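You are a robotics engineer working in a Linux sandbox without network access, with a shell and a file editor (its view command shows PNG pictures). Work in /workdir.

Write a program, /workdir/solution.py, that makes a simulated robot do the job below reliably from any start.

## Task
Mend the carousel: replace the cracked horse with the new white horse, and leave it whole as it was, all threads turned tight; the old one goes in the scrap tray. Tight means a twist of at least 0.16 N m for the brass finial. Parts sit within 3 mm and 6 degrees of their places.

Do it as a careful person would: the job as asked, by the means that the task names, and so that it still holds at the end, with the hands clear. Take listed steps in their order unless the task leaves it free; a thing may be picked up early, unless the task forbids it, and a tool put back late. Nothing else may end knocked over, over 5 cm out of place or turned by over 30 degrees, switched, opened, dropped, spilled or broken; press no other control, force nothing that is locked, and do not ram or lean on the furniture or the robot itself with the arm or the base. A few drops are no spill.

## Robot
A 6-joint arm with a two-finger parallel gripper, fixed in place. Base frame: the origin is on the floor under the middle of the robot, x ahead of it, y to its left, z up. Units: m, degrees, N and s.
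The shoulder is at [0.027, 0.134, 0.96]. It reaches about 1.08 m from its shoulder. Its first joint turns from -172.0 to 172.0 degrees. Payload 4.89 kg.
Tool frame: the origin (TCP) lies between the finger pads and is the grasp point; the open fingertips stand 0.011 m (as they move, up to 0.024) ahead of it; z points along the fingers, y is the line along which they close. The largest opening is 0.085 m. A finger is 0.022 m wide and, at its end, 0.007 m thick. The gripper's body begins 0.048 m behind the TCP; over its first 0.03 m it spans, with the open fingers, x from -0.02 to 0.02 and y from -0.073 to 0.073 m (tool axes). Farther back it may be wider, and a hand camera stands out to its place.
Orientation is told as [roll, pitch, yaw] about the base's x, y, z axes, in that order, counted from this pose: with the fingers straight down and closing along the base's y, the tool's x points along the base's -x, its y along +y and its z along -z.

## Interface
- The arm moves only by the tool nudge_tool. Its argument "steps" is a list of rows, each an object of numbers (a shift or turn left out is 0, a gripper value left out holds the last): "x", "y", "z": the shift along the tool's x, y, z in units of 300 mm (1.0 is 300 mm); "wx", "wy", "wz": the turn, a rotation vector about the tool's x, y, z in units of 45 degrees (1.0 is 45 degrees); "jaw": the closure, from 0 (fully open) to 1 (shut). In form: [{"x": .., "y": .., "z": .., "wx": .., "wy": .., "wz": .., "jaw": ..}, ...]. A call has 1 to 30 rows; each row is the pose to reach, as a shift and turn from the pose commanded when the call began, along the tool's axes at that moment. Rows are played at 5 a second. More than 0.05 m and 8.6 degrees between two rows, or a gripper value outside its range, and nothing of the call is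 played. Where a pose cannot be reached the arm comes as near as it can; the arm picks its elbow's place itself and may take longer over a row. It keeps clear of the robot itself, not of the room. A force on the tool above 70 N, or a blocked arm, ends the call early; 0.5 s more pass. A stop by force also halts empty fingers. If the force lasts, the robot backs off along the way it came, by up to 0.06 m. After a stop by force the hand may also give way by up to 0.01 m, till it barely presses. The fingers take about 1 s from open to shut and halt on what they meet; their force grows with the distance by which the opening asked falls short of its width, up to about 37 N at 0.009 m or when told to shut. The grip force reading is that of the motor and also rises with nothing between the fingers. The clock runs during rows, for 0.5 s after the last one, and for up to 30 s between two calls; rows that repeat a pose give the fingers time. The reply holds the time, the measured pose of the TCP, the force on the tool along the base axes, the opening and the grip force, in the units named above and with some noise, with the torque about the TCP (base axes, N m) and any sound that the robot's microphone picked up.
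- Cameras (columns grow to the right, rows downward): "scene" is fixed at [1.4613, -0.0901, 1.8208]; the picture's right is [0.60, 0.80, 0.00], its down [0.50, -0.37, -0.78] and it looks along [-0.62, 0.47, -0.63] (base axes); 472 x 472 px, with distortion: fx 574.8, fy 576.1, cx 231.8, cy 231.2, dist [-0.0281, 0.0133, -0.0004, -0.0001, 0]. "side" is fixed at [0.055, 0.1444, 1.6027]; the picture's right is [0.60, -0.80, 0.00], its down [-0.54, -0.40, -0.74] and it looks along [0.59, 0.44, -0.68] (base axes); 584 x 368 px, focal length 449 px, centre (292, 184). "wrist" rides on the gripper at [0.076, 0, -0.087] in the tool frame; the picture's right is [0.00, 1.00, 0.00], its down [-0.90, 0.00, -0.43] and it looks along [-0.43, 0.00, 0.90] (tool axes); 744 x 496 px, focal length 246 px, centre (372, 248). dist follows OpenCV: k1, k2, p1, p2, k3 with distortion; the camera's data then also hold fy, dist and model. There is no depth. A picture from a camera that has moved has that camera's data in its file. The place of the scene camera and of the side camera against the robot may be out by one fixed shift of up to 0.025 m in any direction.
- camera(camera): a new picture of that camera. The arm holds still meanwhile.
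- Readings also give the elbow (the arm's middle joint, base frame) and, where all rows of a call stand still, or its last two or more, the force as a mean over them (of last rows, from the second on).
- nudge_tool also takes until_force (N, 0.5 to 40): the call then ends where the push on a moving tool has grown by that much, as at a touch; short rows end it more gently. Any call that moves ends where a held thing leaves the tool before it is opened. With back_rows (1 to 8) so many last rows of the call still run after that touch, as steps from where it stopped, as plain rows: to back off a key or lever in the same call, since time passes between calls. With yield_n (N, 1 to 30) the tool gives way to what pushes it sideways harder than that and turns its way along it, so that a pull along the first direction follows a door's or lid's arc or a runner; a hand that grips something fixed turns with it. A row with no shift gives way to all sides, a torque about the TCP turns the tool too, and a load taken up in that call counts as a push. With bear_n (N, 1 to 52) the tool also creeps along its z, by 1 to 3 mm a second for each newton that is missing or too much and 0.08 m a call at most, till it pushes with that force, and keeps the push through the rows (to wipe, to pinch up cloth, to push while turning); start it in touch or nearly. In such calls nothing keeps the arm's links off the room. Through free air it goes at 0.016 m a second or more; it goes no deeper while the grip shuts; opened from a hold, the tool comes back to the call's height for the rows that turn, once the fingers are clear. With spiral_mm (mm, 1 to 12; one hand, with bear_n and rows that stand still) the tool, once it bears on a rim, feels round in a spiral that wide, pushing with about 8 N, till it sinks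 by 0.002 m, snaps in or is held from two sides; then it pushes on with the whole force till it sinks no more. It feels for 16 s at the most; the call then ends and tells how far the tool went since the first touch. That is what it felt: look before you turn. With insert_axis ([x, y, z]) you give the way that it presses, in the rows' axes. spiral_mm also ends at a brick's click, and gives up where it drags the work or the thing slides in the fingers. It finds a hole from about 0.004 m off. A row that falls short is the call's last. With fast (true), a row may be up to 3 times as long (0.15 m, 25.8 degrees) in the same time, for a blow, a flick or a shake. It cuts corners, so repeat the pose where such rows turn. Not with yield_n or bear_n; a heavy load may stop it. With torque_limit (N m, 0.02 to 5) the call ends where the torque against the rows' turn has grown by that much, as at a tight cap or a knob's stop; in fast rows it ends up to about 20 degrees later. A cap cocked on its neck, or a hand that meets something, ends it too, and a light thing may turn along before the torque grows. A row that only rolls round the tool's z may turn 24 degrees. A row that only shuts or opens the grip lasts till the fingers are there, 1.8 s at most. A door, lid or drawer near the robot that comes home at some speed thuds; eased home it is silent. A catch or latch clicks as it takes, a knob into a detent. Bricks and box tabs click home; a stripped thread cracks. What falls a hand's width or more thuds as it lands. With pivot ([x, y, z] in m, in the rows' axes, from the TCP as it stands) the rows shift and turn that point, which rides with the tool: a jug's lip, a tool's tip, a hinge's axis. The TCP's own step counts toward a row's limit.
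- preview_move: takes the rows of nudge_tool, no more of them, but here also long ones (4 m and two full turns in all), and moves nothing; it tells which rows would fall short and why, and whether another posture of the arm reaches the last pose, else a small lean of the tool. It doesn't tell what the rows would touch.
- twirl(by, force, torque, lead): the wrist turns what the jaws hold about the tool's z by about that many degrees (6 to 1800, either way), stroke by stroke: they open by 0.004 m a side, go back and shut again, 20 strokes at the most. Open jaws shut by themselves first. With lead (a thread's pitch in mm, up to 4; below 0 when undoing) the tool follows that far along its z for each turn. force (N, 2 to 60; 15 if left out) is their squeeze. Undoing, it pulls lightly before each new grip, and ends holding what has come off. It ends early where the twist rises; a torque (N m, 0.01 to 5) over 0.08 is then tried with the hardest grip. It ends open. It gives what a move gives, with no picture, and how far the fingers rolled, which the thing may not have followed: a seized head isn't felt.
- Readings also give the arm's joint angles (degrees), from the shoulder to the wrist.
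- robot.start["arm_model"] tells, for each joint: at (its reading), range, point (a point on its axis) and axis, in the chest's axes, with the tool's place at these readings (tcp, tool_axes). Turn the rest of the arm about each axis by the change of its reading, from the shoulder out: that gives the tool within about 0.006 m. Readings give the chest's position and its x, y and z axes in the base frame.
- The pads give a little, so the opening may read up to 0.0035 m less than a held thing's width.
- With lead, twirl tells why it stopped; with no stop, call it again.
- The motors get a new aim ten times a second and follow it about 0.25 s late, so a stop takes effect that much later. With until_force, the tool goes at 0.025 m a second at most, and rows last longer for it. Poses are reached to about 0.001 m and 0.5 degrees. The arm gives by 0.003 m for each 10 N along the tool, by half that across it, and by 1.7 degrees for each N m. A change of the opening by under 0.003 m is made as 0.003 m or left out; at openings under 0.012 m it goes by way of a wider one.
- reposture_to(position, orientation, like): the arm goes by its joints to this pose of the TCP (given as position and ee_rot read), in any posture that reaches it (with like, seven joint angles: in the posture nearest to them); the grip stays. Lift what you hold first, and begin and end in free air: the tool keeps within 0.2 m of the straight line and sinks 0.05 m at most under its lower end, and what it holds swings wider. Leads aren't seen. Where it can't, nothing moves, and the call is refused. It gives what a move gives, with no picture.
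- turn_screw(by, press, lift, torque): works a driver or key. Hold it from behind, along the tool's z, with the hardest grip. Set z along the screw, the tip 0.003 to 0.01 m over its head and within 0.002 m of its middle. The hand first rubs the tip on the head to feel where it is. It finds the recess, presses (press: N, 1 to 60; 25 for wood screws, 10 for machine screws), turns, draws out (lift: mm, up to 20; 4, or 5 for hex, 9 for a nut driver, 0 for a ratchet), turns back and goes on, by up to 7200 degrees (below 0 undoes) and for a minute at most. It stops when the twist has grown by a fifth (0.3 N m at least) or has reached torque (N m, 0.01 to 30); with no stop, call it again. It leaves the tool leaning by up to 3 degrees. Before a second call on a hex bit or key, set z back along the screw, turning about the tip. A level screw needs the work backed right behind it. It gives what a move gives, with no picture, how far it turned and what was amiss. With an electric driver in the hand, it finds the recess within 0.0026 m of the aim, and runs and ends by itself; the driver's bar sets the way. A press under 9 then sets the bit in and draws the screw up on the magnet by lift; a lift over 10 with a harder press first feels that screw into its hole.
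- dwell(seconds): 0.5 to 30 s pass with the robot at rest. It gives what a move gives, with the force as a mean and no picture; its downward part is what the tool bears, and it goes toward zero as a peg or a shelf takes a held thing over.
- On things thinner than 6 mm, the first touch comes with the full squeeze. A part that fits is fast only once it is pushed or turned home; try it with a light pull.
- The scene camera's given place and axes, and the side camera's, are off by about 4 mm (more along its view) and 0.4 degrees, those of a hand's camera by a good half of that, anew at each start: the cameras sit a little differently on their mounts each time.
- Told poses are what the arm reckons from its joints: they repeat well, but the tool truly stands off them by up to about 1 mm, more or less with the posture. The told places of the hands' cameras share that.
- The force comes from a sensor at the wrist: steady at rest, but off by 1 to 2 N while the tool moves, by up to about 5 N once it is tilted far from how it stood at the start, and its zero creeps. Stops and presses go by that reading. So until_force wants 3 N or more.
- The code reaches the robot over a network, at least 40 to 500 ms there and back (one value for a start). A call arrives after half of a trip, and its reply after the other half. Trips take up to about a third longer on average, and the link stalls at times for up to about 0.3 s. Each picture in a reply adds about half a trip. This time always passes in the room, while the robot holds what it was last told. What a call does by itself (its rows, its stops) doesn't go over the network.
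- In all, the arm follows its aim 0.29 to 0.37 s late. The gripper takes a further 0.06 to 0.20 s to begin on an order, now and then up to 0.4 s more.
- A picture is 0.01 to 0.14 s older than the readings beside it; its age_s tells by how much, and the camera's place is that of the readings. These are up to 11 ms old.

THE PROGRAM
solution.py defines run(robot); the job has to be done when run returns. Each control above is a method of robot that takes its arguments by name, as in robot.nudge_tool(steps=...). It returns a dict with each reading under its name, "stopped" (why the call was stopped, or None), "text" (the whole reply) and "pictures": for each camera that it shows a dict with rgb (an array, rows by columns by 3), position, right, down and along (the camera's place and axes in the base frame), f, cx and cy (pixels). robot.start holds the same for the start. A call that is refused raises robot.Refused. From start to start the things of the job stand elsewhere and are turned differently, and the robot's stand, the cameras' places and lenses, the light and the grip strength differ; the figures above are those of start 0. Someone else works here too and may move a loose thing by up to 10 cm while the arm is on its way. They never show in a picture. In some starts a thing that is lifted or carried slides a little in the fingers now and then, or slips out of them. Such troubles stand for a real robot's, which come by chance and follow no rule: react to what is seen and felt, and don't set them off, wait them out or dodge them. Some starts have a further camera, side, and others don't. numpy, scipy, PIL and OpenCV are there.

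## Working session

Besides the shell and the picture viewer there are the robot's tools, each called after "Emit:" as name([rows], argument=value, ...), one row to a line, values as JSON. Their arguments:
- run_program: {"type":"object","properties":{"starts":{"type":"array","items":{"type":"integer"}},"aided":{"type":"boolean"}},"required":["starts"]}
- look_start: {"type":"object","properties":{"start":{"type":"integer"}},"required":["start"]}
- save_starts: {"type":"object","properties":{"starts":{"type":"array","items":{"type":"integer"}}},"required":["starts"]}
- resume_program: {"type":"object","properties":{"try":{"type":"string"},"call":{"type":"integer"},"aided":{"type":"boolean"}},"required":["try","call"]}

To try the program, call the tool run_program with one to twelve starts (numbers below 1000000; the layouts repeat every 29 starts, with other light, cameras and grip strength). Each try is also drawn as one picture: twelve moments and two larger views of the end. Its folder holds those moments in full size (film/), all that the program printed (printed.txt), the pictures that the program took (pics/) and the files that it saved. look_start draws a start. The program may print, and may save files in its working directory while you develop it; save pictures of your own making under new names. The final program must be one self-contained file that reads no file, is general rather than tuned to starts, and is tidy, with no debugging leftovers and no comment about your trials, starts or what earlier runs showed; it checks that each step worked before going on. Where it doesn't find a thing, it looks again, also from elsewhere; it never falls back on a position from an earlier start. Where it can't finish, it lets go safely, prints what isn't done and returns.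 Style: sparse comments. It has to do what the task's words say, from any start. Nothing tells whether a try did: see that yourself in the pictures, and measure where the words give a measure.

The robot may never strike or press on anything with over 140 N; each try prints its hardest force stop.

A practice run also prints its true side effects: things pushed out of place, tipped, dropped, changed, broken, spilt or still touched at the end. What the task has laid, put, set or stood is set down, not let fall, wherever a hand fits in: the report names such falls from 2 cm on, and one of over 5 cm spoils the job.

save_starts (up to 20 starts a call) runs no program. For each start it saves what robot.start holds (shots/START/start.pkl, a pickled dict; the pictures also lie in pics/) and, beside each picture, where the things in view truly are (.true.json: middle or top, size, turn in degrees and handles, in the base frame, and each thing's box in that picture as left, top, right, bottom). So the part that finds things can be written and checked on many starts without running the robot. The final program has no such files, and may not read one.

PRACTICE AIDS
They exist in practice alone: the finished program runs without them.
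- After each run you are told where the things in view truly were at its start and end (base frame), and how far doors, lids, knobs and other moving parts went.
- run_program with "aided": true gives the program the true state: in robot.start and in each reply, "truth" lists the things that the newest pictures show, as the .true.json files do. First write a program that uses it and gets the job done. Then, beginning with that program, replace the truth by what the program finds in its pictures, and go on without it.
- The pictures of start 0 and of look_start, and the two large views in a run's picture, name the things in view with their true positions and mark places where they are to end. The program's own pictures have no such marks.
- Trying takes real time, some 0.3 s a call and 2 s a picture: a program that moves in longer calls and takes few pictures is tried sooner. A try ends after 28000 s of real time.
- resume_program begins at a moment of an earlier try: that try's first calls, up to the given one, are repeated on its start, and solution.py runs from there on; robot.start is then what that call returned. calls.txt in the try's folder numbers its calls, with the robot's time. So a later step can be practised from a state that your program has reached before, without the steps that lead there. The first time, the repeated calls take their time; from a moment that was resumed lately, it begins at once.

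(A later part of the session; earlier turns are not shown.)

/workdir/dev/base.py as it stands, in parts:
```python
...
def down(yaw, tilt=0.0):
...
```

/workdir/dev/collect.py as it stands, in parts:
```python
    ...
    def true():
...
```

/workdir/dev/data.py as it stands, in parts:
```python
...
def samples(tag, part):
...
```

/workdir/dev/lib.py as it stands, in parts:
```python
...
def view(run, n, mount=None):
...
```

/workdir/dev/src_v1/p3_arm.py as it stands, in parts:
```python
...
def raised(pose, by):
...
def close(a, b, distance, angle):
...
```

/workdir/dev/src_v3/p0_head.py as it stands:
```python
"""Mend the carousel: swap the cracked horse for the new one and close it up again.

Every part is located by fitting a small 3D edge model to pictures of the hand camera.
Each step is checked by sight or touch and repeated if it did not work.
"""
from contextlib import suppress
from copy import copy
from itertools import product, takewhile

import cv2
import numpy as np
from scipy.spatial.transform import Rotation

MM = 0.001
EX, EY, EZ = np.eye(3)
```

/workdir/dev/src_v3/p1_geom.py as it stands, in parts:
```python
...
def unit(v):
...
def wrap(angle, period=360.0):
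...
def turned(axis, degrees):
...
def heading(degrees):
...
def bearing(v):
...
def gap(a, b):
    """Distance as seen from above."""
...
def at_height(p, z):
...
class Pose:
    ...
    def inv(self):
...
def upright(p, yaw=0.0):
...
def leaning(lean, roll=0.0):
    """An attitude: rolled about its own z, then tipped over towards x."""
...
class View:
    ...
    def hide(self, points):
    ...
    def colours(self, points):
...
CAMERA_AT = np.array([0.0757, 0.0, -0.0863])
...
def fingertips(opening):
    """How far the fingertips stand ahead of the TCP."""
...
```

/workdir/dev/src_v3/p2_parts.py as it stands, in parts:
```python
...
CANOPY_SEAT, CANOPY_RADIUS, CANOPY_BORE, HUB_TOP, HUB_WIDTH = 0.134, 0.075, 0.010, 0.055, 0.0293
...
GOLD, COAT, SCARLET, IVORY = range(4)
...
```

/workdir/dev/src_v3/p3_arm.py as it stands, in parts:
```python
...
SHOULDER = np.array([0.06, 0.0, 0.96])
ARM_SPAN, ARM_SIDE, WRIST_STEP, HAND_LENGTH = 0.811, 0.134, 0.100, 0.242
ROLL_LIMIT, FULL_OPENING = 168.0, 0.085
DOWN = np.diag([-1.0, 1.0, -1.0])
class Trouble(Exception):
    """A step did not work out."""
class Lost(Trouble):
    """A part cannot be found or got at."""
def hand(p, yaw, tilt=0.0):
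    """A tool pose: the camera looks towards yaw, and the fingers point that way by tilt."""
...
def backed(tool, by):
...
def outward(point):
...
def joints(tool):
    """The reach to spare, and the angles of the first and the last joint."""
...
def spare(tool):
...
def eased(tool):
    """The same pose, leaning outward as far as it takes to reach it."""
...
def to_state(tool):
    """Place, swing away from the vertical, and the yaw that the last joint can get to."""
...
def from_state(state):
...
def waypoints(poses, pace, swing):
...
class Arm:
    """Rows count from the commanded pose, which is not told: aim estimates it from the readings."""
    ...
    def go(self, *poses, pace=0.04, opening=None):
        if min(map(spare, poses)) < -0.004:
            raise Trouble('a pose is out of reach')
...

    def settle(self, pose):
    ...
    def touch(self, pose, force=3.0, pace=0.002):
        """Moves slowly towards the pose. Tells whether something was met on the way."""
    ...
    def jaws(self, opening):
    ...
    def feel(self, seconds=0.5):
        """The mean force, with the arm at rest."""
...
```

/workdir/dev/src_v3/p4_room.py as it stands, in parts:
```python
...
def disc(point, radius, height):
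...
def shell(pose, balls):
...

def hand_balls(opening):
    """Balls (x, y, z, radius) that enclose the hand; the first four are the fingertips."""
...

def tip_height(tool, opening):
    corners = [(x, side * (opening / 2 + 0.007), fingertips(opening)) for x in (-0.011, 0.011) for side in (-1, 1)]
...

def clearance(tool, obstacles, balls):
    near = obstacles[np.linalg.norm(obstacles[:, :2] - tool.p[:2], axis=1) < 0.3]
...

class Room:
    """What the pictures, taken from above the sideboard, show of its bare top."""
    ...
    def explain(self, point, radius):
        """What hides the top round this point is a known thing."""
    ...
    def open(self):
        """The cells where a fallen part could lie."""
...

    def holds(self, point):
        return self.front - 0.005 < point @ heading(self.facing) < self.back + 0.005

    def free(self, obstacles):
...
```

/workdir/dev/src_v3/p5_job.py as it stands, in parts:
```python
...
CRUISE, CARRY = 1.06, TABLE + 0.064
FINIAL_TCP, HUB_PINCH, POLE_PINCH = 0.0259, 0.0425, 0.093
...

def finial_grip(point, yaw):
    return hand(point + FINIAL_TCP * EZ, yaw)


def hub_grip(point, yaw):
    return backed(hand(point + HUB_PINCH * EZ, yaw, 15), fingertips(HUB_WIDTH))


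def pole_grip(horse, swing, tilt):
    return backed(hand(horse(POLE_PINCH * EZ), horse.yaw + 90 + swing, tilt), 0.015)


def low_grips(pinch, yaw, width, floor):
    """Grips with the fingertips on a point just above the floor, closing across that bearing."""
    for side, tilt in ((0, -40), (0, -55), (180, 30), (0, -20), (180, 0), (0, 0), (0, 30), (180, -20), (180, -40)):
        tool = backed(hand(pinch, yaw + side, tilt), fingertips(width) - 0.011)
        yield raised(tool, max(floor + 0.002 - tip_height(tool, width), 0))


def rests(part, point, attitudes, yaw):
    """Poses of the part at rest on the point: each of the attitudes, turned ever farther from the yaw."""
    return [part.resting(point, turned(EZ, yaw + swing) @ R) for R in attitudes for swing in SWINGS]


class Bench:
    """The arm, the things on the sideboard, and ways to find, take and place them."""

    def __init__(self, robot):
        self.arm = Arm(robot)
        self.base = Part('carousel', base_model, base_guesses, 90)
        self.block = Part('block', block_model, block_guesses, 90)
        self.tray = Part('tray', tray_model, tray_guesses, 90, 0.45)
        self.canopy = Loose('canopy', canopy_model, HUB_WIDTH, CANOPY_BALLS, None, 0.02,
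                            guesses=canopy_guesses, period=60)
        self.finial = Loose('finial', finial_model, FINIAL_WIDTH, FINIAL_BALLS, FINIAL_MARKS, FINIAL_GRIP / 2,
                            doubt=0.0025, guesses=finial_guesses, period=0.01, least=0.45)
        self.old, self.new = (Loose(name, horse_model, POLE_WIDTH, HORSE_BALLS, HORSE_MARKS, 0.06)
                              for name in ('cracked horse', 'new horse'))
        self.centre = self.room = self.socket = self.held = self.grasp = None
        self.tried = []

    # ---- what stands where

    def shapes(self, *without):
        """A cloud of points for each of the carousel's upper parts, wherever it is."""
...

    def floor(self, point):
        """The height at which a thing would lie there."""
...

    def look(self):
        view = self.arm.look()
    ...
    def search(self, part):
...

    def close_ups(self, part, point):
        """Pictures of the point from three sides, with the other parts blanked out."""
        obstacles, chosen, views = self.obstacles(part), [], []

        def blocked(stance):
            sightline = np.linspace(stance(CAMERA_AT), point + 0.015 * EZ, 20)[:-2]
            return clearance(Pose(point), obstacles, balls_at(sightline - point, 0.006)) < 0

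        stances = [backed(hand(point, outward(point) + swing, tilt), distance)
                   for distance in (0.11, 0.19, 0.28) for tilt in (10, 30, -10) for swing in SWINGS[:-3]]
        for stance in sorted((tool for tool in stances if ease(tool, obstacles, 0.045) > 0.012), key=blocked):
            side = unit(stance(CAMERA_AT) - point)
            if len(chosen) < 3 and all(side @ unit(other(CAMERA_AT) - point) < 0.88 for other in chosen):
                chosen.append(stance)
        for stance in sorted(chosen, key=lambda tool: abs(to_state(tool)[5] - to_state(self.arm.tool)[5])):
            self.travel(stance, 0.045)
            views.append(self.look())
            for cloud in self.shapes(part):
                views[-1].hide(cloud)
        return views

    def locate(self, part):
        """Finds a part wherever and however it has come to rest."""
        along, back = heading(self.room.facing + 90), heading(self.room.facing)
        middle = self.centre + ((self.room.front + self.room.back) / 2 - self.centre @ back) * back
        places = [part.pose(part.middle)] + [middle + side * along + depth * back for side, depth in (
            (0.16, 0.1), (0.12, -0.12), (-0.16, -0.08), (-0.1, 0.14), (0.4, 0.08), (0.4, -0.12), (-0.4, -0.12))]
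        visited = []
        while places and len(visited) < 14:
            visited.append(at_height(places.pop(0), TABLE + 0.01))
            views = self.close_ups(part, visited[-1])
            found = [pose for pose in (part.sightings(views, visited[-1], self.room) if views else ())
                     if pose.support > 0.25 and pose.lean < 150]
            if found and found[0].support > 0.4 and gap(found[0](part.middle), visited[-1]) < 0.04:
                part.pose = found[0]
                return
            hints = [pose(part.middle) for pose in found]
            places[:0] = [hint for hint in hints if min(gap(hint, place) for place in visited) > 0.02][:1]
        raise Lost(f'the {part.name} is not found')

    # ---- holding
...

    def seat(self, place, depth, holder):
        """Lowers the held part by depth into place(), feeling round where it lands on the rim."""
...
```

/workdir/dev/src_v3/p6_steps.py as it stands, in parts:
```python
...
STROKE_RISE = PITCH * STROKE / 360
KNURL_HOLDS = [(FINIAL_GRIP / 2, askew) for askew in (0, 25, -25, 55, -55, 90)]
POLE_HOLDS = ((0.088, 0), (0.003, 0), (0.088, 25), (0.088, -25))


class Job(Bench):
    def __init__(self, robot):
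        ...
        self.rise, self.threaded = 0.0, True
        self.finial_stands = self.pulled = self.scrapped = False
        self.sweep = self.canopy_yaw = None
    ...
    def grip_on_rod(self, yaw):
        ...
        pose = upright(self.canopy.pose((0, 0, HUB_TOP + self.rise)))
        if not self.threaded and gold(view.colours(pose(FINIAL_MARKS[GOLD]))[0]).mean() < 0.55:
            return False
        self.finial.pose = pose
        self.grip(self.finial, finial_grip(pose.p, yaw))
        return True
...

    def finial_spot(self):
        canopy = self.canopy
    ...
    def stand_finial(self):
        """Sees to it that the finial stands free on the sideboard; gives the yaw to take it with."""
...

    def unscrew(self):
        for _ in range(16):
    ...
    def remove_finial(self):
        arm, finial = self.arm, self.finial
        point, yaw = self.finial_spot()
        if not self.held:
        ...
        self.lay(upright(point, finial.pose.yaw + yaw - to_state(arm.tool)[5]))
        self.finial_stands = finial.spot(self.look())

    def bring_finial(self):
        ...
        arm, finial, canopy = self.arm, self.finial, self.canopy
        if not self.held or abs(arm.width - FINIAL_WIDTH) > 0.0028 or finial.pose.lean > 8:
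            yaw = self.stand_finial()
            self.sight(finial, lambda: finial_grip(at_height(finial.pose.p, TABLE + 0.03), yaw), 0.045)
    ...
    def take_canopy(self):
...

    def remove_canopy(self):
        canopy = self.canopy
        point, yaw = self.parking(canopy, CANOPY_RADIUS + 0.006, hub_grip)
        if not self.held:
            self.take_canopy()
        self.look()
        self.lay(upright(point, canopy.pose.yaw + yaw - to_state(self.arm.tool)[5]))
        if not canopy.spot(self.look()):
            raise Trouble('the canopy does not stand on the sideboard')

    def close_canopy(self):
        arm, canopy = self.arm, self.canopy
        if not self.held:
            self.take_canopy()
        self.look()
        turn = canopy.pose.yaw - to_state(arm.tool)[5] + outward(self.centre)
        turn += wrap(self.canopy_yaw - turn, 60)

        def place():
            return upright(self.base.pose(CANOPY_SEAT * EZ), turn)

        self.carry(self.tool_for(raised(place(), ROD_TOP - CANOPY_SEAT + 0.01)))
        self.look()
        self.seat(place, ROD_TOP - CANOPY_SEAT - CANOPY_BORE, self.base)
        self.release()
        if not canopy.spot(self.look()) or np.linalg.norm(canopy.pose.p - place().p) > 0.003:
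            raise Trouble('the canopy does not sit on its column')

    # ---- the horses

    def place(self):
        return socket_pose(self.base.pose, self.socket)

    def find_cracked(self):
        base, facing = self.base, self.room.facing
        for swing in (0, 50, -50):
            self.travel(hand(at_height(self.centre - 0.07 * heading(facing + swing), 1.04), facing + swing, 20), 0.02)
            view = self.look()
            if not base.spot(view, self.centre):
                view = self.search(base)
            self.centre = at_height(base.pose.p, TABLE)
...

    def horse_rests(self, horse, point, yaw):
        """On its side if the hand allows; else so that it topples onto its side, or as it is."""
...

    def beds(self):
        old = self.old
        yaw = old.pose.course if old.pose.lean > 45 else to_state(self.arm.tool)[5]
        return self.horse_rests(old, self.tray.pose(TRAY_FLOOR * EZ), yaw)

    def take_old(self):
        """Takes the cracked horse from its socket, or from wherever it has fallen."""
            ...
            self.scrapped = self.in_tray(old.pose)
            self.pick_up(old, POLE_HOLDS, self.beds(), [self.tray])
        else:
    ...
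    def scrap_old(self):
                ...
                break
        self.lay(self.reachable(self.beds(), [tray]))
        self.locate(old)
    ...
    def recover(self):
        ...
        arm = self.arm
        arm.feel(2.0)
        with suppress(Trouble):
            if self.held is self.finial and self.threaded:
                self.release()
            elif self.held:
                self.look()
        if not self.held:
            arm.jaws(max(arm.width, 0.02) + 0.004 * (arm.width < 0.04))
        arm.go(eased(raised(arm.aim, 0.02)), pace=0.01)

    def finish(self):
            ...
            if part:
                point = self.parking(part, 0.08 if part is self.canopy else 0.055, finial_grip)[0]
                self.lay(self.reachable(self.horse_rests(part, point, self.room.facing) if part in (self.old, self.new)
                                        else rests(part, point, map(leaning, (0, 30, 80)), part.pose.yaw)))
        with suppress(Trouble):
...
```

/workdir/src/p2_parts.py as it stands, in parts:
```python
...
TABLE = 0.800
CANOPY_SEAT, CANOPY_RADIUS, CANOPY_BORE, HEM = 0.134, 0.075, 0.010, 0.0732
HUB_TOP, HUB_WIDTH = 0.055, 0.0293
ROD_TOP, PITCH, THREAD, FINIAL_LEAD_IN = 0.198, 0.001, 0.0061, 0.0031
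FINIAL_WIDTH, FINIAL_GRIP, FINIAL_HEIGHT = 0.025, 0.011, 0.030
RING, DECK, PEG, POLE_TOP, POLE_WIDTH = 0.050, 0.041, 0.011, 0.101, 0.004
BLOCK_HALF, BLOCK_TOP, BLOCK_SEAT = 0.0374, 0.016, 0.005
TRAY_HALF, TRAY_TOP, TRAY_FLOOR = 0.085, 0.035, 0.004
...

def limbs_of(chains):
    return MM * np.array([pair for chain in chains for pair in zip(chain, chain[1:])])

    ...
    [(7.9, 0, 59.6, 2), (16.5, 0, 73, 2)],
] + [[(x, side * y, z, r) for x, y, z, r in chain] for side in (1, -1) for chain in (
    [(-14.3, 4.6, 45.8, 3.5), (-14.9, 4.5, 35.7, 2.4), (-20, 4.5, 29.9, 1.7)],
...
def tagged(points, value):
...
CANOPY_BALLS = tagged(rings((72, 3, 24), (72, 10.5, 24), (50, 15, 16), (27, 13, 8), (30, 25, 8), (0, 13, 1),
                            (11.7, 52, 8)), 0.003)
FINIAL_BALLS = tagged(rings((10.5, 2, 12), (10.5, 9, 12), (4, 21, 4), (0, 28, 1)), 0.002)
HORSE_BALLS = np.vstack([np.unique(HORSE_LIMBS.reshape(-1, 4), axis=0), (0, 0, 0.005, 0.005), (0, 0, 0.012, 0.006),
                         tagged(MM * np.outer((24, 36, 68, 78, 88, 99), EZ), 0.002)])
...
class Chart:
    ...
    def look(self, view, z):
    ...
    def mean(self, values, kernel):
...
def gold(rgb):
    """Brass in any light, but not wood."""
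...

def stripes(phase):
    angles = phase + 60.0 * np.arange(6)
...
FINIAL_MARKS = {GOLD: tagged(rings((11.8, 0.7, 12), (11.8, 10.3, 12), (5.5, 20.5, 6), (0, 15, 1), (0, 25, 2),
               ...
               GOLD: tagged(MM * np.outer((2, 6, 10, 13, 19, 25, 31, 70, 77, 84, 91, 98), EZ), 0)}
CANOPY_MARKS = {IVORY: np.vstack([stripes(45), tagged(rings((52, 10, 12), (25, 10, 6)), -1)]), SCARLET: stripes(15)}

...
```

```bash
cd /workdir && sed -i 's/def stripes(phase)/def stripe_marks(phase)/; s/CANOPY_MARKS = {IVORY: np.vstack(\[stripes(45), tagged(rings((52, 10, 12), (25, 10, 6)), -1)\]), SCARLET: stripes(15)}/CANOPY_MARKS = {IVORY: np.vstack([stripe_marks(45), tagged(rings((52, 10, 12), (25, 10, 6)), -1)]),\n                SCARLET: stripe_marks(15)}/' src/p2_parts.py && python3 - <<'E'
p='src/p3_arm.py'; s=open(p).read()
s=s.replace("ARM_SPAN, ARM_SIDE, WRIST_STEP, HAND_LENGTH = 0.811, 0.134, 0.100, 0.242","ARM_SPAN, ARM_SIDE, WRIST_SIDE, WRIST_STEP, HAND_LENGTH = 0.811, 0.134, 0.127, 0.100, 0.242")
open(p,'w').write(s)

p='src/p4_room.py'; s=open(p).read()
a=s.index('def hand_balls'); b=s.index('def tip_height')
s=s[:a]+'''def placed(pose, balls):
    return np.c_[pose(balls[:, :3]), balls[:, 3]]


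def arm_balls(tool, opening):
    """Balls that enclose the hand, the wrist and the end of the forearm; the first four are the fingertips."""
    half = opening / 2 / MM
    tips = [(x, side * (half + 3), 18, 6) for x in (-6, 6) for side in (-1, 1)]
    links = [(0, side * y, z, r) for side in (-1, 1)
             for y, z, r in ((half + 4, 0, 11), (half + 12, -20, 20), (half / 2 + 30, -60, 32))]
    body = [(0, 0, -95, 45), (76, 0, -97, 36), (0, 0, -160, 52), (0, 0, -240, 75)]
    across = heading(joints(tool)[1] + 90)
    bend = backed(tool, HAND_LENGTH).p - WRIST_STEP * unit(np.cross(tool.R[:, 2], across))
    end = bend - WRIST_SIDE * across
    forearm = end + np.outer((0.09, 0.18, 0.27), unit(SHOULDER - end) + 0.15 * EZ)
    return np.vstack([placed(tool, MM * np.array(tips + links + body)), tagged([bend, end], 0.065),
                      tagged(forearm, 0.05)])


'''+s[b:]
a=s.index('def clearance'); b=s.index('class Room')
s=s[:a]+'''def nearby(balls, obstacles):
    low, high = (balls[:, :3] - balls[:, 3:]).min(0) - 0.03, (balls[:, :2] + balls[:, 3:]).max(0) + 0.03
    return obstacles[(obstacles > low).all(1) & (obstacles[:, :2] < high).all(1)]


def clearance(balls, obstacles):
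    apart = balls[:, None, :3] - nearby(balls, obstacles)
    apart[..., 2] = np.maximum(apart[..., 2], 0)
    return (np.linalg.norm(apart, axis=2) - balls[:, 3:]).min(initial=1.0)


def lift_over(balls, obstacles):
    """By how much the balls must go up, or may come down, to just touch the obstacles."""
    apart = nearby(balls - (0, 0, 1, 0), obstacles) - balls[:, None, :3]
    chord = balls[:, 3:] ** 2 - (apart[..., :2] ** 2).sum(2)
    return (apart[..., 2][chord > 0] + np.sqrt(chord[chord > 0])).max(initial=-1.0)


def ease(tool, obstacles, opening):
    """The smallest margin that the arm has in this pose: to its reach, the top and the obstacles."""
    if tool.R[2, 2] > -0.3:
        return -1.0
    balls = arm_balls(tool, opening)
    margin = min(spare(tool), spare(raised(tool, 0.04)), (balls[4:, 2] - balls[4:, 3]).min() - TABLE)
    return min(margin, clearance(balls, obstacles)) if margin > 0 else -1.0


'''+s[b:]
s=s.replace('''    def holds(self, point):
        return self.front - 0.005 < point @ heading(self.facing) < self.back + 0.005
''','''    def off_wall(self, tool, balls):
        """The pose, moved out from the wall until the balls clear it."""
        towards = heading(self.facing)
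        excess = (balls[:, :3] @ towards + balls[:, 3]).max() - self.back + 0.01
        return Pose(tool.p - max(excess, 0) * towards, tool.R)
''')
open(p,'w').write(s)

p='src/p5_job.py'; s=open(p).read()
a=s.index('def finial_grip'); b=s.index('    # ---- what stands where')
s=s[:a]+'''def finial_grip(point, yaw):
    return hand(point + FINIAL_TCP * EZ, yaw)


def hub_grip(point, yaw):
    return backed(hand(point + HUB_PINCH * EZ, yaw, 15), fingertips(HUB_WIDTH))


def pole_grip(horse, swing, tilt):
    return backed(hand(horse(POLE_PINCH * EZ), horse.yaw + 90 + swing, tilt), 0.015)


def low_grips(pinch, yaw, width, floor):
    """Grips with the fingertips on a point just above the floor, closing across that bearing."""
    for side, tilt in ((0, -40), (0, -55), (180, 30), (180, 42), (0, -20), (180, 0), (0, 0), (0, 30), (180, -20),
                       (180, -40)):
        tool = backed(hand(pinch, yaw + side, tilt), fingertips(width) - 0.009)
        yield raised(tool, max(floor(pinch) + 0.002 - tip_height(tool, width), 0))


def rests(part, point, attitudes, yaw):
    """Poses of the part at rest on the point: each of the attitudes, turned ever farther from the yaw."""
    return [part.resting(point, turned(EZ, yaw + swing) @ R) for R in attitudes for swing in SWINGS]


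class Finial(Loose):
    width, balls, marks, middle = FINIAL_WIDTH, FINIAL_BALLS, FINIAL_MARKS, FINIAL_GRIP / 2 * EZ
    footprint, doubt, askews = 0.03, 0.0025, (0, 25, -25, 55, -55, 90)
    grip = staticmethod(finial_grip)

    def holds(self, pose, askew, floor):
        return [(tool, self.width) for tool in low_grips(pose(self.middle), pose.course + askew, self.width, floor)]

    def lying(self):
        """Attitudes in which it stays down."""
        return [self.tipped(123), self.tipped(90)]

    def standing(self):
        """Attitudes in which it stands, or from which it rights itself."""
        return [self.tipped(lean) for lean in (0, 15, 28, 38)]


class Canopy(Loose):
    width, balls, marks, middle = HUB_WIDTH, CANOPY_BALLS, CANOPY_MARKS, 0.02 * EZ
    footprint, grain = CANOPY_RADIUS + 0.006, 3
    grip = staticmethod(hub_grip)

    def holds(self, pose, askew, floor):
        """By the hub, by the rim from above and below, or by the hem from inside and outside."""
        rim = [backed(hand(0.055 * heading(a) + 0.0112 * EZ, a + 180 + askew, 106) @ upright(0 * EZ, side),
                      fingertips(0.013)) for a in SWINGS for side in (90, -90)]
        hem = [backed(hand(HEM * heading(a) + 0.008 * EZ, a + side, 180), fingertips(0))
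               for a in SWINGS for side in (90, -90)]
        grips = ([hub_grip(0 * EZ, yaw) for yaw in SWINGS], self.width), (rim, 0.013), (hem, 0.003)
        return [(pose @ tool, width) for tools, width in grips for tool in tools
                if tip_height(pose @ tool, width + 0.014) > floor((pose @ tool).p) + 0.002]

    def lying(self):
        return [self.tipped(145)]

    def standing(self):
        return [self.tipped(0)] + [self.tipped(lean) @ turned(EZ, roll)
                                   for lean in (40, 52) for roll in (0, 30, -30, 60, -60)]


class Horse(Loose):
    width, balls, marks, middle = POLE_WIDTH, HORSE_BALLS, HORSE_MARKS, 0.06 * EZ
    footprint, askews = 0.06, (0, 25, -25, 45, -45)
    grip = staticmethod(finial_grip)

    def holds(self, pose, askew, floor):
        """By the top of the pole, or by the peg."""
        body = shell(pose, self.balls[(self.balls[:, 2] > 0.028) & (self.balls[:, 2] < 0.066)])
        return [(tool, self.width) for height in (0.088, 0.003)
                for tool in low_grips(pose(height * EZ), pose.course + askew, self.width, floor)
                if clearance(arm_balls(tool, self.width + 0.014), body) > 0]

    def lying(self):
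        """On its side if the hand allows; else so that it topples onto its side, or as it is."""
        return [leaning(lean, side * roll) for lean, roll in ((80, 90), (90, 90), (90, 50), (90, 130))
                for side in (1, -1)] + [self.tipped(self.pose.lean)] * (self.pose.lean > 60)


class Bench:
    """The arm, the things on the sideboard, and ways to find, take and place them."""

    def __init__(self, robot):
        self.arm = Arm(robot)
        self.base = Part('carousel', base_model, base_guesses, 90)
        self.block = Part('block', block_model, block_guesses, 90)
        self.tray = Part('tray', tray_model, tray_guesses, 90, 0.45)
        self.canopy = Canopy('canopy', canopy_model, canopy_guesses, 60)
        self.finial = Finial('finial', finial_model, finial_guesses, 0.01, 0.45)
        self.old, self.new = Horse('cracked horse', horse_model), Horse('new horse', horse_model)
        self.centre = self.room = self.socket = self.held = self.grasp = self.span = None
        self.tried = []

'''+s[b:]
a=s.index('    def floor(self'); b=s.index('    def look(self)')
s=s[:a]+'''    def floor(self, points):
        """The heights at which a thing would lie there."""
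        height = DECK * (np.linalg.norm((points - self.centre)[..., :2], axis=-1) < CANOPY_RADIUS)
        for part, half, top in ((self.tray, TRAY_HALF, TRAY_FLOOR), (self.block, BLOCK_HALF, BLOCK_TOP)):
            height = np.where(np.abs(part.pose.inv()(points)[..., :2]).max(-1) < half, top, height)
        return TABLE + height

    def parking(self, part, taken=()):
        """The best free spot for a part: roomy, near the carousel and well back from the front edge."""
        obstacles, room = self.obstacles(part), self.room
        free = room.free(np.vstack([obstacles, *taken]))[::3, ::3] - part.footprint
        costs = 0.04 * room.chart.distance(self.centre) + 0.1 * np.maximum(room.front + 0.2 - room.depth, 0)
        best, spot = -1.0, None
        for xy, margin, cost in zip(room.chart.xy[::3, ::3][free > 0], free[free > 0], costs[::3, ::3][free > 0]):
            point = at_height(xy, TABLE)
            for swing in (0, 30, -30):
                if min(0.025, margin) - cost > best:
                    tool = part.grip(point, outward(point) + swing)
                    space = min(0.025, margin, ease(tool, obstacles, part.width + 0.016))
                    if space > 0.002 and space - cost > best:
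                        best, spot = space - cost, (point, outward(point) + swing)
        if spot is None:
            raise Trouble(f'there is no room for the {part.name}')
        return spot

    def parked(self, part, attitudes, taken=()):
        """Poses in those attitudes on up to three free spots."""
        points = []
        with suppress(Trouble):
            for _ in range(3):
                points.append(self.parking(part, [*taken, *(disc(point, 0.02, 0) for point in points)])[0])
        return [pose for point in points for pose in rests(part, point, attitudes, self.room.facing + 180)]

    # ---- getting about and looking

    def travel(self, target, opening=None, height=CRUISE):
        arm, way = self.arm, []
        if gap(arm.tool.p, target.p) > 0.02 or not close(Pose(target.p, arm.tool.R), target, 1.0, 45):
            ends = [eased(raised(end, max(height - end.p[2], 0))) for end in (arm.aim, target)]
            way = ends[:1] * 2 + [from_state(state) for state in waypoints(ends, 0.04, 7.4)] + ends[1:]
        if self.room:
            way = [self.room.off_wall(tool, arm_balls(tool, opening or arm.width)) for tool in way]
        arm.go(*way, target, opening=opening)

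    def carry(self, target):
        """Takes the held part to the tool pose, no higher than what stands on the way calls for."""
        arm = self.arm
        load = placed(self.grasp, self.held.balls) + (0, 0, 0, 0.012)
        obstacles = self.obstacles()
        obstacles = obstacles[obstacles[:, 2] < TABLE + 1]
        way, heights = [], []
        for tool in [arm.aim] + [from_state(state) for state in waypoints([arm.aim, target], 0.025, 12)]:
            tool = self.room.off_wall(tool, np.vstack([arm_balls(tool, self.span), placed(tool, load)]))
            balls = np.vstack([arm_balls(tool, self.span) + (0, 0, 0, 0.003), placed(tool, load)])
            sunk = TABLE - (balls[:, 2] - balls[:, 3])[-len(load):].min()
            way.append(tool)
            heights.append(tool.p[2] + np.clip(lift_over(balls, obstacles), sunk + 0.008, sunk + ROD_TOP - 0.005))
        heights = np.array([max(heights[max(k - 1, 0):k + 2]) for k in range(len(way))])
        heights = np.minimum(np.maximum.accumulate(heights), np.maximum.accumulate(heights[::-1])[::-1])
        heights[0], heights[-1] = max(heights[0], way[0].p[2]), max(heights[-1], way[-1].p[2])
        arm.go(*(eased(Pose(at_height(tool.p, z), tool.R)) for tool, z in zip(way, heights)), target, pace=0.03)

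'''+s[b:]
a=s.index('    def close_ups'); b=s.index('    def seat(self')
s=s[:a]+'''    def close_ups(self, part, point):
        """Pictures of the point from three sides, with the other parts blanked out."""
        others, obstacles, chosen, views = self.obstacles(part), self.obstacles(), [], []

        def blocked(stance):
            return clearance(tagged(np.linspace(stance(CAMERA_AT), point + 0.015 * EZ, 20)[:-2], 0.006), others) < 0

        stances = [backed(hand(point, outward(point) + swing, tilt), distance + 0.04 * part.grain)
                   for distance in (0.07, 0.15, 0.24) for tilt in (10, 30, -10) for swing in SWINGS[:-3]]
        for stance in sorted((tool for tool in stances if ease(tool, obstacles, 0.045) > 0.012), key=blocked):
            side = unit(stance(CAMERA_AT) - point)
            if len(chosen) < 3 and all(side @ unit(other(CAMERA_AT) - point) < 0.9 for other in chosen):
                chosen.append(stance)
        for stance in sorted(chosen, key=lambda tool: abs(to_state(tool)[5] - to_state(self.arm.tool)[5])):
            self.travel(stance, 0.045)
            views.append(self.look())
            for cloud in self.shapes(part) if part is not self.canopy else ():
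                views[-1].hide(cloud)
        return views

    def locate(self, part):
        """Finds a part wherever and however it has come to rest."""
        along, back = heading(self.room.facing + 90), heading(self.room.facing)
        middle = self.centre + ((self.room.front + self.room.back) / 2 - self.centre @ back) * back
        places = [part.pose(part.middle)] + [middle + side * along + depth * back for side, depth in (
            (0.16, 0.1), (0.12, -0.12), (-0.16, -0.08), (-0.1, 0.14), (0.4, 0.08), (0.4, -0.12), (-0.4, -0.12))]
        visited = []
        while places and len(visited) < 14:
            here = at_height(places.pop(0), TABLE + 0.01)
            visited.append(here)
            views = self.close_ups(part, here)
            found = part.sightings(views, here, self.room, self.floor) if len(views) > 1 else []
            if found and found[0].support > 0.35 + 3 * gap(found[0](part.middle), here) / part.grain:
                part.pose = found[0]
                return
            hints = [pose(part.middle) for pose in found if pose.support > 0.2]
            places[:0] = [hint for hint in hints if min(gap(hint, place) for place in visited) > 0.015][:1]
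        raise Lost(f'the {part.name} is not found')

    # ---- holding

    def check_grip(self):
        if self.arm.width < 0.4 * self.span:
            part, self.held = self.held, None
            part.pose, part.fallen = self.arm.tool @ self.grasp, True
            if part is not self.canopy:
                part.pose = upright(at_height(part.pose(part.middle), TABLE))
            raise Trouble(f'the {part.name} is not in the fingers')

    def grip(self, part, tool, span=None):
        """Closes on the part. Without a span it is the usual grip, whose width is checked."""
        arm = self.arm
        arm.settle(backed(tool, 0.02))
        if arm.touch(tool, 4.0, 0.005):
            arm.go(backed(tool, 0.03))
            raise Trouble(f'the fingers met something on their way to the {part.name}')
        arm.settle(tool)
        arm.jaws(0.0)
        self.held, self.grasp, self.span = part, arm.tool.inv() @ part.pose, span or part.width
        self.grasp.p[1] *= part is not self.finial
        self.check_grip()
        if not span and abs(arm.width - part.width) > 0.0028:
            part.fallen = True
            self.release()
            raise Trouble(f'the {part.name} is not gripped properly')

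    def release(self):
        arm, part = self.arm, self.held
        part.pose, self.held = arm.tool @ self.grasp, None
        arm.jaws(max(arm.width, self.span) + 0.016)
        arm.go(eased(backed(arm.tool, 0.03)), pace=0.015)

    def tool_for(self, place):
        return place @ self.grasp.inv()

    def plan(self, part, pose, goals, askew=0, least=0.002):
        """A grip and its span with which the part, lying in that pose, can be taken to one of the goals."""
        obstacles = self.obstacles(part)
        holds = [(pose.inv() @ tool, tool, span) for tool, span in part.holds(pose, askew, self.floor)
                 if all(ease(backed(tool, by), obstacles, span + 0.014) > least for by in (0, 0.03))
                 and not any(close(tool, other, 0.004, 10) for other in self.tried)]
        return next(((tool, span) for goal, (hold, tool, span) in product(goals, holds)
                     if ease(goal @ hold, obstacles, span + 0.014) > 0.007), None)

    def stops(self, part, goals):
        """Ways to lay the part down from which it can be taken to one of the goals."""
        return (stop for stop in self.parked(part, part.lying()) if self.plan(part, stop, goals))

    def pick_up(self, part, goals):
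        hold = self.plan(part, part.pose, goals)
        if not hold:
            aims = goals + list(self.stops(part, goals))
            plans = (self.plan(part, part.pose, aims, askew, least)
                     for least in (0.002, -0.006) for askew in part.askews)
            hold = next(filter(None, plans), None)
        if not hold:
            raise Lost(f'the {part.name} lies where the fingers cannot get at it')
        tool, span = hold
        self.tried.append(tool)
        self.travel(backed(tool, 0.03), span + 0.014)
        self.grip(part, tool, span)
        self.arm.go(raised(self.arm.tool, 0.012), pace=0.006)
        self.tried.pop()

    def reachable(self, goals):
        """The first goal at which the held part can be set down, or else a stop on the way there."""
        part, obstacles = self.held, self.obstacles()
        for goal in chain(goals, self.stops(part, goals)):
            if ease(self.tool_for(goal), obstacles, self.span + 0.014) > 0.003:
                return goal
        raise Trouble(f'there is no way to set the {part.name} down')

    def lay(self, goal):
        """Sets the held part down; the fingertips stay off the floor."""
        arm = self.arm
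        self.carry(self.tool_for(raised(goal, 0.025)))
        self.look()
        tool = self.tool_for(goal)
        leeway = tip_height(tool, self.span + 0.016) - self.floor(tool.p) - 0.002
        arm.go(raised(tool, 0.014), pace=0.02)
        if not arm.touch(raised(tool, -min(leeway, 0.014))) and leeway > 0.014 and goal.lean < 10:
            raise Trouble(f'the {self.held.name} found nothing to rest on')
        self.check_grip()
        self.release()

    def stand(self, part, taken=()):
        """Sees to it that the finial or the canopy stands free on the sideboard; gives the yaw to take it with."""
        part.fallen = True
        for _ in range(6):
            if not self.held:
                self.locate(part)
                pose, obstacles = part.pose, self.obstacles(part)
                for yaw in outward(pose.p) + np.array([0, 30, -30]):
                    if pose.lean < 12 / part.grain and pose.p[2] < TABLE + 0.003 \\
                            and ease(part.grip(pose.p, yaw), obstacles, 0.045) > 0.002:
                        part.pose, part.fallen = upright(at_height(pose.p, TABLE), pose.yaw), False
                        return yaw
            goals = self.parked(part, part.standing(), taken)
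            if not self.held:
                self.pick_up(part, goals)
            self.lay(self.reachable(goals))
        raise Lost(f'the {part.name} does not stand up')

'''+s[b:]
open(p,'w').write(s)
p='src/p0_head.py'; s=open(p).read()
s=s.replace('import product, takewhile','import chain, product, takewhile')
open(p,'w').write(s)
p='src/p2_parts.py'; s=open(p).read()
s=s.replace('''def limbs_of(chains):
    return MM * np.array([pair for chain in chains for pair in zip(chain, chain[1:])])''','''def limbs_of(strands):
    return MM * np.array([pair for strand in strands for pair in zip(strand, strand[1:])])''')
s=s.replace("for x, y, z, r in chain] for side in (1, -1) for chain in (","for x, y, z, r in strand] for side in (1, -1) for strand in (")
open(p,'w').write(s)
E
grep -n "chain" src/*.py
```

```text
src/p0_head.py:8:from itertools import chain, product, takewhile
src/p5_job.py:334:        for goal in chain(goals, self.stops(part, goals)):
```

```bash
cd /workdir && python3 - <<'E'
p='src/p3_arm.py'; s=open(p).read()
s=s.replace("if min(map(spare, poses)) < -0.004:","if spare(poses[-1]) < -0.004:")
open(p,'w').write(s)

p='src/p6_steps.py'; s=open(p).read()
s=s.replace('''KNURL_HOLDS = [(FINIAL_GRIP / 2, askew) for askew in (0, 25, -25, 55, -55, 90)]
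POLE_HOLDS = ((0.088, 0), (0.003, 0), (0.088, 25), (0.088, -25))
''','')
s=s.replace("self.finial_stands = self.pulled = self.scrapped = False","self.pulled = self.scrapped = False")
s=s.replace('''gold(view.colours(pose(FINIAL_MARKS[GOLD]))[0]).mean() < 0.55:
            return False''','''gold(view.colours(pose(FINIAL_MARKS[GOLD][:, :3]))[0]).mean() < 0.55:
            self.finial.fallen = True
            return False''')
a=s.index('    def finial_spot'); b=s.index('    def unscrew')
s=s[:a]+'''    def canopy_room(self):
        """The spot that is kept free for the canopy while that is still to come off."""
        due = self.canopy.pose.p[2] > TABLE + 0.05 and not self.pulled
        return [disc(self.parking(self.canopy)[0], CANOPY_RADIUS, 0)] if due else []

    def retrieve_finial(self):
        if self.finial.fallen:
            self.stand(self.finial, self.canopy_room())

'''+s[b:]
s=s.replace("point, yaw = self.finial_spot()","point, yaw = self.parking(finial, self.canopy_room())")
s=s.replace("self.finial_stands = finial.spot(self.look())","finial.fallen = not finial.spot(self.look())")
s=s.replace('''        if not self.held or abs(arm.width - FINIAL_WIDTH) > 0.0028 or finial.pose.lean > 8:
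            yaw = self.stand_finial()''','''        if not self.held or finial.fallen or abs(arm.width - FINIAL_WIDTH) > 0.0028 or finial.pose.lean > 8:
            yaw = self.stand(finial)''')
s=s.replace('''        self.finial.pose = pose
        self.grip(self.finial, finial_grip(pose.p, yaw))''','''        self.finial.pose, self.finial.fallen = pose, False
        self.grip(self.finial, finial_grip(pose.p, yaw))''')
a=s.index('    def remove_canopy'); b=s.index('    # ---- the horses')
s=s[:a]+'''    def remove_canopy(self):
        canopy = self.canopy
        if not canopy.fallen:
            point, yaw = self.parking(canopy)
            if not self.held:
                self.take_canopy()
            self.look()
            self.lay(upright(point, canopy.pose.yaw + yaw - to_state(self.arm.tool)[5]))
            canopy.fallen = not canopy.spot(self.look())
        if canopy.fallen:
            self.stand(canopy)

    def canopy_sits(self):
        canopy = self.canopy
        canopy.fallen = not canopy.spot(self.look()) or not close(upright(canopy.pose.p), upright(
            self.base.pose(CANOPY_SEAT * EZ)), 0.003, 1)
        return not canopy.fallen

    def close_canopy(self):
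        arm, canopy = self.arm, self.canopy
        if canopy.fallen:
            if not self.held and self.canopy_sits():
                return
            self.stand(canopy)
            self.centre = at_height(self.base.pose.p, TABLE)
        if not self.held:
            self.take_canopy()
        self.look()
        turn = canopy.pose.yaw - to_state(arm.tool)[5] + outward(self.centre)
        turn += wrap(self.canopy_yaw - turn, 60)

        def place():
            return upright(self.base.pose(CANOPY_SEAT * EZ), turn)

        self.carry(self.tool_for(raised(place(), ROD_TOP - CANOPY_SEAT + 0.01)))
        self.look()
        self.seat(place, ROD_TOP - CANOPY_SEAT - CANOPY_BORE, self.base)
        self.release()
        if not self.canopy_sits():
            raise Trouble('the canopy does not sit on its column')

'''+s[b:]
a=s.index('    def horse_rests'); b=s.index('    def take_old')
s=s[:a]+'''    def beds(self):
        old = self.old
        yaw = old.pose.course if old.pose.lean > 45 else to_state(self.arm.tool)[5]
        return rests(old, self.tray.pose(TRAY_FLOOR * EZ), old.lying(), yaw)

'''+s[b:]
s=s.replace("self.pick_up(old, POLE_HOLDS, self.beds(), [self.tray])","self.pick_up(old, self.beds())")
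s=s.replace("self.lay(self.reachable(self.beds(), [tray]))","self.lay(self.reachable(self.beds()))")
s=s.replace('''        with suppress(Trouble):
            goals += self.horse_rests(new, self.parking(new, 0.06, finial_grip)[0], self.room.facing + 180)
        if not self.held:
            self.pick_up(new, POLE_HOLDS, goals)''','''        if not self.held:
            self.pick_up(new, goals)''')
s=s.replace('''                point = self.parking(part, 0.08 if part is self.canopy else 0.055, finial_grip)[0]
                self.lay(self.reachable(self.horse_rests(part, point, self.room.facing) if part in (self.old, self.new)
                                        else rests(part, point, map(leaning, (0, 30, 80)), part.pose.yaw)))''','''                self.lay(self.reachable(self.parked(part, part.standing() + part.lying())))''')
s=s.replace('''        arm.feel(2.0)
        with suppress(Trouble):
            if self.held is self.finial and self.threaded:
                self.release()
            elif self.held:
                self.look()
        if not self.held:
            arm.jaws(max(arm.width, 0.02) + 0.004 * (arm.width < 0.04))
        arm.go(eased(raised(arm.aim, 0.02)), pace=0.01)
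''','''        arm.feel(2.0)
        if self.held is self.finial and self.threaded:
            self.release()
        if not self.held:
            arm.jaws(max(arm.width, 0.02) + 0.004 * (arm.width < 0.04))
        with suppress(Trouble):
            arm.go(eased(raised(arm.aim, 0.02)), pace=0.01)
        if self.held:
            self.look()
''')
open(p,'w').write(s)
p='src/p5_job.py'; s=open(p).read()
s=s.replace('''                for side in (1, -1)] + [self.tipped(self.pose.lean)] * (self.pose.lean > 60)
''','''                for side in (1, -1)] + [self.tipped(self.pose.lean)] * (self.pose.lean > 60)

    def standing(self):
        return []
''')
open(p,'w').write(s)
E
python3 - <<'E'
from dev.lib import *
t=Pose((0.3339,0.5988,0.8358),Rotation.from_euler('xyz',[0.2,55,52.1],degrees=True).as_matrix()@DOWN)
np.set_printoptions(precision=3,suppress=True)
b=arm_balls(t,0.004); print(b[-6:]); print(np.linalg.norm(b[-6:,:3]-(0.514,0.626,0.998),axis=1))
E
grep -n "carousel base" runs/019_start21/printed.txt | head -2; grep -n "SPOT carousel" runs/019_start21/printed.txt | cut -c1-170 | head -5
```

```text
[[0.455 0.753 0.973 0.075]
 [0.422 0.709 1.057 0.065]
 [0.524 0.633 1.057 0.065]
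 [0.471 0.561 1.059 0.05 ]
 [0.418 0.489 1.062 0.05 ]
 [0.365 0.417 1.064 0.05 ]]
[0.142 0.137 0.06  0.099 0.179 0.265]
118:SPOT carousel v14 [514.1 626.1 800. ] yaw -47.7 lean 0.0 sup 0.88  TRUE [0.514, 0.625, 0.899] yaw 42.0 tilt 0 z [0.8, 0.998]
121:SPOT carousel v15 [514.3 625.5 800.3] yaw -48.0 lean 0.0 sup 0.85  TRUE [0.514, 0.625, 0.899] yaw 42.0 tilt 0 z [0.8, 0.998]
164:SPOT carousel v24 [514.1 626.7 800.1] yaw -47.6 lean 0.0 sup 0.78  TRUE [0.514, 0.625, 0.899] yaw 42.0 tilt 0 z [0.8, 0.998]
168:SPOT carousel v25 [513.6 625.7 800.1] yaw -48.0 lean 0.0 sup 0.70  TRUE [0.514, 0.625, 0.899] yaw 42.0 tilt 0 z [0.8, 0.998]
172:SPOT carousel v26 [514.1 625.6 800.1] yaw -47.7 lean 0.0 sup 0.76  TRUE [0.514, 0.625, 0.899] yaw 42.0 tilt 0 z [0.8, 0.998]
```

```bash
cd /workdir && python3 - <<'E'
p='src/p5_job.py'; s=open(p).read()
s=s.replace('''
    def standing(self):
        return []
''','')
open(p,'w').write(s)
p='src/p6_steps.py'; s=open(p).read()
s=s.replace('''                self.lay(self.reachable(self.parked(part, part.standing() + part.lying())))''','''                attitudes = part.lying() if isinstance(part, Horse) else part.standing() + part.lying()
                self.lay(self.reachable(self.parked(part, attitudes)))''')
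open(p,'w').write(s)
p='src/p4_room.py'; s=open(p).read()
s=s.replace('''tagged([bend, end], 0.065),
                      tagged(forearm, 0.05)])''','''tagged([bend, end], 0.075),
                      tagged(forearm, 0.058)])''')
open(p,'w').write(s)
E
cat > dev/bench.py <<'E'
from dev.data import *
class FakeRobot:
    start=dict(width=0.085,position=[0.4167,0.2269,1.2577],ee_rot=[0,0,0],stopped=None)
def bench(run):
    j=Job(FakeRobot()); L=open(f'/workdir/runs/{run}/printed.txt').read().split('\n')
    def pose(l):
        m=re.search(r'\[([^\]]*)\] yaw (\S+)',l); return upright(np.array([float(x) for x in m.group(1).split()])/1000,float(m.group(2)))
    j.canopy.pose=pose([l for l in L if l.startswith('MOUNT')][0]); j.centre=at_height(j.canopy.pose.p,TABLE)
    for part in (j.tray,j.block,j.base):
        c=[l for l in L if l.startswith('SPOT '+part.name) and 'NOT' not in l]
        if c: part.pose=pose(c[0])
    j.room=Room([V(run,'v%02d'%k) for k in range(2,5)],j.centre)
    for point, radius in ((j.centre, 0.13), (j.tray.pose.p, 0.15), (j.block.pose.p, 0.1)): j.room.explain(point, radius)
    return j
E
cat > dev/find.py <<'E'
from dev.bench import *
import time
MID={'finial':0.015,'canopy':0.0275}
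def test(j,part,vs,near,true):
    P={p.name:p for p in (j.finial,j.canopy,j.old,j.new)}[part]; t=np.array(true['centre'])
    if part!='canopy':
      for v in vs:
        v.hide(np.vstack([disc(j.centre,0.06,0.145),disc(j.centre,0.06,0.041)]))
        if part=='finial': v.hide(np.vstack([disc(j.centre,0.077,0.133),disc(j.centre,0.077,0.15),disc(j.centre,0.02,0.2)]))
    t0=time.time(); res=P.sightings(vs,near,j.room,j.floor); c=MID.get(part,0.0505)*EZ
    far=[p for p in res if gap(p(c),t)>0.03 or abs(p.lean-true['tilt'])>30]
    print(part,vs[0].name,len(vs),'true tilt',true['tilt'],'%.1fs'%(time.time()-t0),' | '.join('%.2f d%s lean %.0f'%(p.support,np.round((p(c)-t)*1000).astype(int),p.lean) for p in res[:2]),'WRONG',' '.join('%.2f d%s lean %.0f'%(p.support,np.round((p(c)-t)*1000).astype(int),p.lean) for p in far[:1]),flush=True)
    return res
if __name__=='__main__':
  for part in sys.argv[2:]:
    if sys.argv[1]=='018':
      for s in samples('018',part):
        print(s['run'],end=' '); ns=s['near']+([s['over']] if len(s['near'])<2 else [])
        test(bench(s['run']),part,[V(s['run'],n) for n in ns],at_height(s['true']['centre'],TABLE+0.01)+[0.01,0.01,0],s['true'])
    else:
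      for d in sorted(glob.glob(f'/workdir/runs/{sys.argv[1]}*')):
        run=os.path.basename(d); j=None
        for l in open(d+'/printed.txt'):
          m=re.match(r'SIGHTINGS '+part+r' (\[.*?\]) near \[(.*?)\].*TRUE (\[.*?\]) yaw \S+ tilt (\d+)',l)
          if m and len(eval(m.group(1)))>1:
            j=j or bench(run); print(run,end=' ')
            test(j,part,[V(run,n) for n in eval(m.group(1))],np.array([float(x) for x in m.group(2).split()])/1000,dict(centre=eval(m.group(3)),tilt=int(m.group(4))))
E
(python3 -m dev.find 018 canopy > /tmp/a.txt 2>&1 &) ; python3 -m dev.find 019_start4 finial; cat /tmp/a.txt
```

```text
019_start4 finial v33 3 true tilt 0 3.9s 0.81 d[1 0 0] lean 1 | 0.81 d[1 0 0] lean 1 WRONG 0.15 d[ -26 -139   -1] lean 122
019_start4 finial v38 3 true tilt 123 3.7s 0.32 d[-5  3 10] lean 24 | 0.30 d[-5  3  9] lean 25 WRONG 0.32 d[-5  3 10] lean 24
019_start4 finial v41 3 true tilt 123 3.8s 0.77 d[ 0  0 -2] lean 125 | 0.76 d[ 0  0 -2] lean 125 WRONG 0.37 d[-4  5 11] lean 1
019_start4 finial v45 3 true tilt 121 3.2s 0.66 d[ 1  0 -2] lean 125 | 0.64 d[ 1  0 -2] lean 125 WRONG 0.35 d[-4  4  7] lean 26
019_start4 finial v49 3 true tilt 90 3.6s 0.76 d[0 0 0] lean 94 | 0.76 d[0 0 0] lean 94 WRONG 0.41 d[-7  3  5] lean 21
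019_start4 finial v54 3 true tilt 90 3.6s 0.83 d[0 1 0] lean 92 | 0.81 d[0 1 0] lean 92 WRONG 0.35 d[-9  0  5] lean 29
019_start4 finial v58 3 true tilt 123 3.5s 0.70 d[ 0  0 -2] lean 126 | 0.69 d[ 0  0 -2] lean 126 WRONG 0.54 d[-8 -1 12] lean 11
019_start4 finial v62 3 true tilt 121 3.6s 0.31 d[3 2 6] lean 10 | 0.28 d[3 3 7] lean 7 WRONG 0.31 d[3 2 6] lean 10
019_start4 finial v66 3 true tilt 123 3.6s 0.78 d[ 0  0 -2] lean 125 | 0.78 d[ 0  0 -1] lean 125 WRONG 0.53 d[-8 -1 12] lean 14
019_start4 finial v70 3 true tilt 123 3.5s 0.74 d[ 0  0 -1] lean 126 | 0.74 d[ 0  0 -1] lean 126 WRONG 0.53 d[-7  1 12] lean 9
019_start4 finial v74 3 true tilt 121 3.6s 0.79 d[ 1  0 -1] lean 123 | 0.79 d[ 1  0 -1] lean 123 WRONG 0.44 d[-8 -3 13] lean 10
019_start4 finial v78 3 true tilt 123 3.7s 0.72 d[ 1  0 -2] lean 126 | 0.71 d[ 1  1 -2] lean 125 WRONG 0.52 d[-7  0 12] lean 9
019_start4 finial v82 3 true tilt 121 3.6s 0.78 d[ 0 -1 -1] lean 123 | 0.78 d[ 0  0 -1] lean 123 WRONG 0.40 d[-5  4  6] lean 10
019_start4 finial v86 3 true tilt 123 3.7s 0.80 d[ 0  0 -1] lean 125 | 0.80 d[ 0  0 -1] lean 125 WRONG 0.52 d[-7  0 12] lean 8
019_start4 finial v90 3 true tilt 121 3.8s 0.83 d[ 0  0 -2] lean 124 | 0.81 d[ 0  0 -2] lean 124 WRONG 0.47 d[-8 -1 12] lean 8
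019_start4 finial v94 3 true tilt 121 3.4s 0.69 d[ 1  0 -1] lean 125 | 0.50 d[ 5 -4 11] lean 5 WRONG 0.50 d[ 5 -4 11] lean 5
019_start4 finial v98 3 true tilt 123 3.2s 0.76 d[ 0  0 -2] lean 125 | 0.74 d[ 0  0 -2] lean 125 WRONG 0.40 d[6 1 7] lean 18
019_start4 finial v101 3 true tilt 123 3.2s 0.76 d[ 0  0 -1] lean 128 | 0.73 d[ 0  0 -1] lean 128 WRONG 0.30 d[6 3 8] lean 7
019_start4 finial v104 3 true tilt 123 3.2s 0.14 d[-100 -118    6] lean 98 | 0.13 d[ -91 -145    8] lean 96 WRONG 0.14 d[-100 -118    6] lean 98
019_start4 finial v107 3 true tilt 123 0.9s  WRONG 
019_start4 finial v112 3 true tilt 123 2.7s 0.09 d[-144 -118    8] lean 129 | 0.09 d[-141 -115    5] lean 113 WRONG 0.09 d[-144 -118    8] lean 129
018_start2 canopy v26 3 true tilt 145 8.4s 0.58 d[ 0  0 -1] lean 144 | 0.58 d[ 0  0 -1] lean 144 WRONG 0.03 d[  68 -119   85] lean 87
018_start3 canopy v26 2 true tilt 145 5.5s 0.11 d[72 14 45] lean 88 | 0.10 d[72 16 45] lean 88 WRONG 0.11 d[72 14 45] lean 88
018_start5 canopy v32 3 true tilt 145 8.5s 0.60 d[ 1 -1 -2] lean 145 | 0.60 d[ 1 -1 -3] lean 145 WRONG 0.07 d[ -7 107  48] lean 60
018_start6 canopy v30 3 true tilt 0 7.9s 0.94 d[-1 -1  1] lean 0 | 0.94 d[-1 -1  1] lean 0 WRONG 0.07 d[-82  49  40] lean 109
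018_start7 canopy v31 3 true tilt 0 8.8s 0.90 d[ 1 -1  1] lean 0 | 0.90 d[ 1 -1  1] lean 0 WRONG 0.04 d[ 37 112  36] lean 114
018_start9 canopy v27 2 true tilt 180 7.0s 0.67 d[ 2  1 -1] lean 179 | 0.66 d[ 2  2 -1] lean 179 WRONG 0.09 d[ 27 142  52] lean 82
018_start10 canopy v28 2 true tilt 0 7.2s 0.85 d[ 0 -1  1] lean 0 | 0.84 d[ 0 -1  1] lean 0 WRONG 0.10 d[22 55 50] lean 73
018_start11 canopy v30 3 true tilt 0 6.6s 0.97 d[0 0 1] lean 0 | 0.97 d[0 0 1] lean 0 WRONG 0.06 d[-64  74  37] lean 113
018_start15 canopy v26 3 true tilt 0 6.3s 0.97 d[-1  0  1] lean 0 | 0.97 d[-1  0  1] lean 0 WRONG 0.07 d[-80  56  38] lean 111
```

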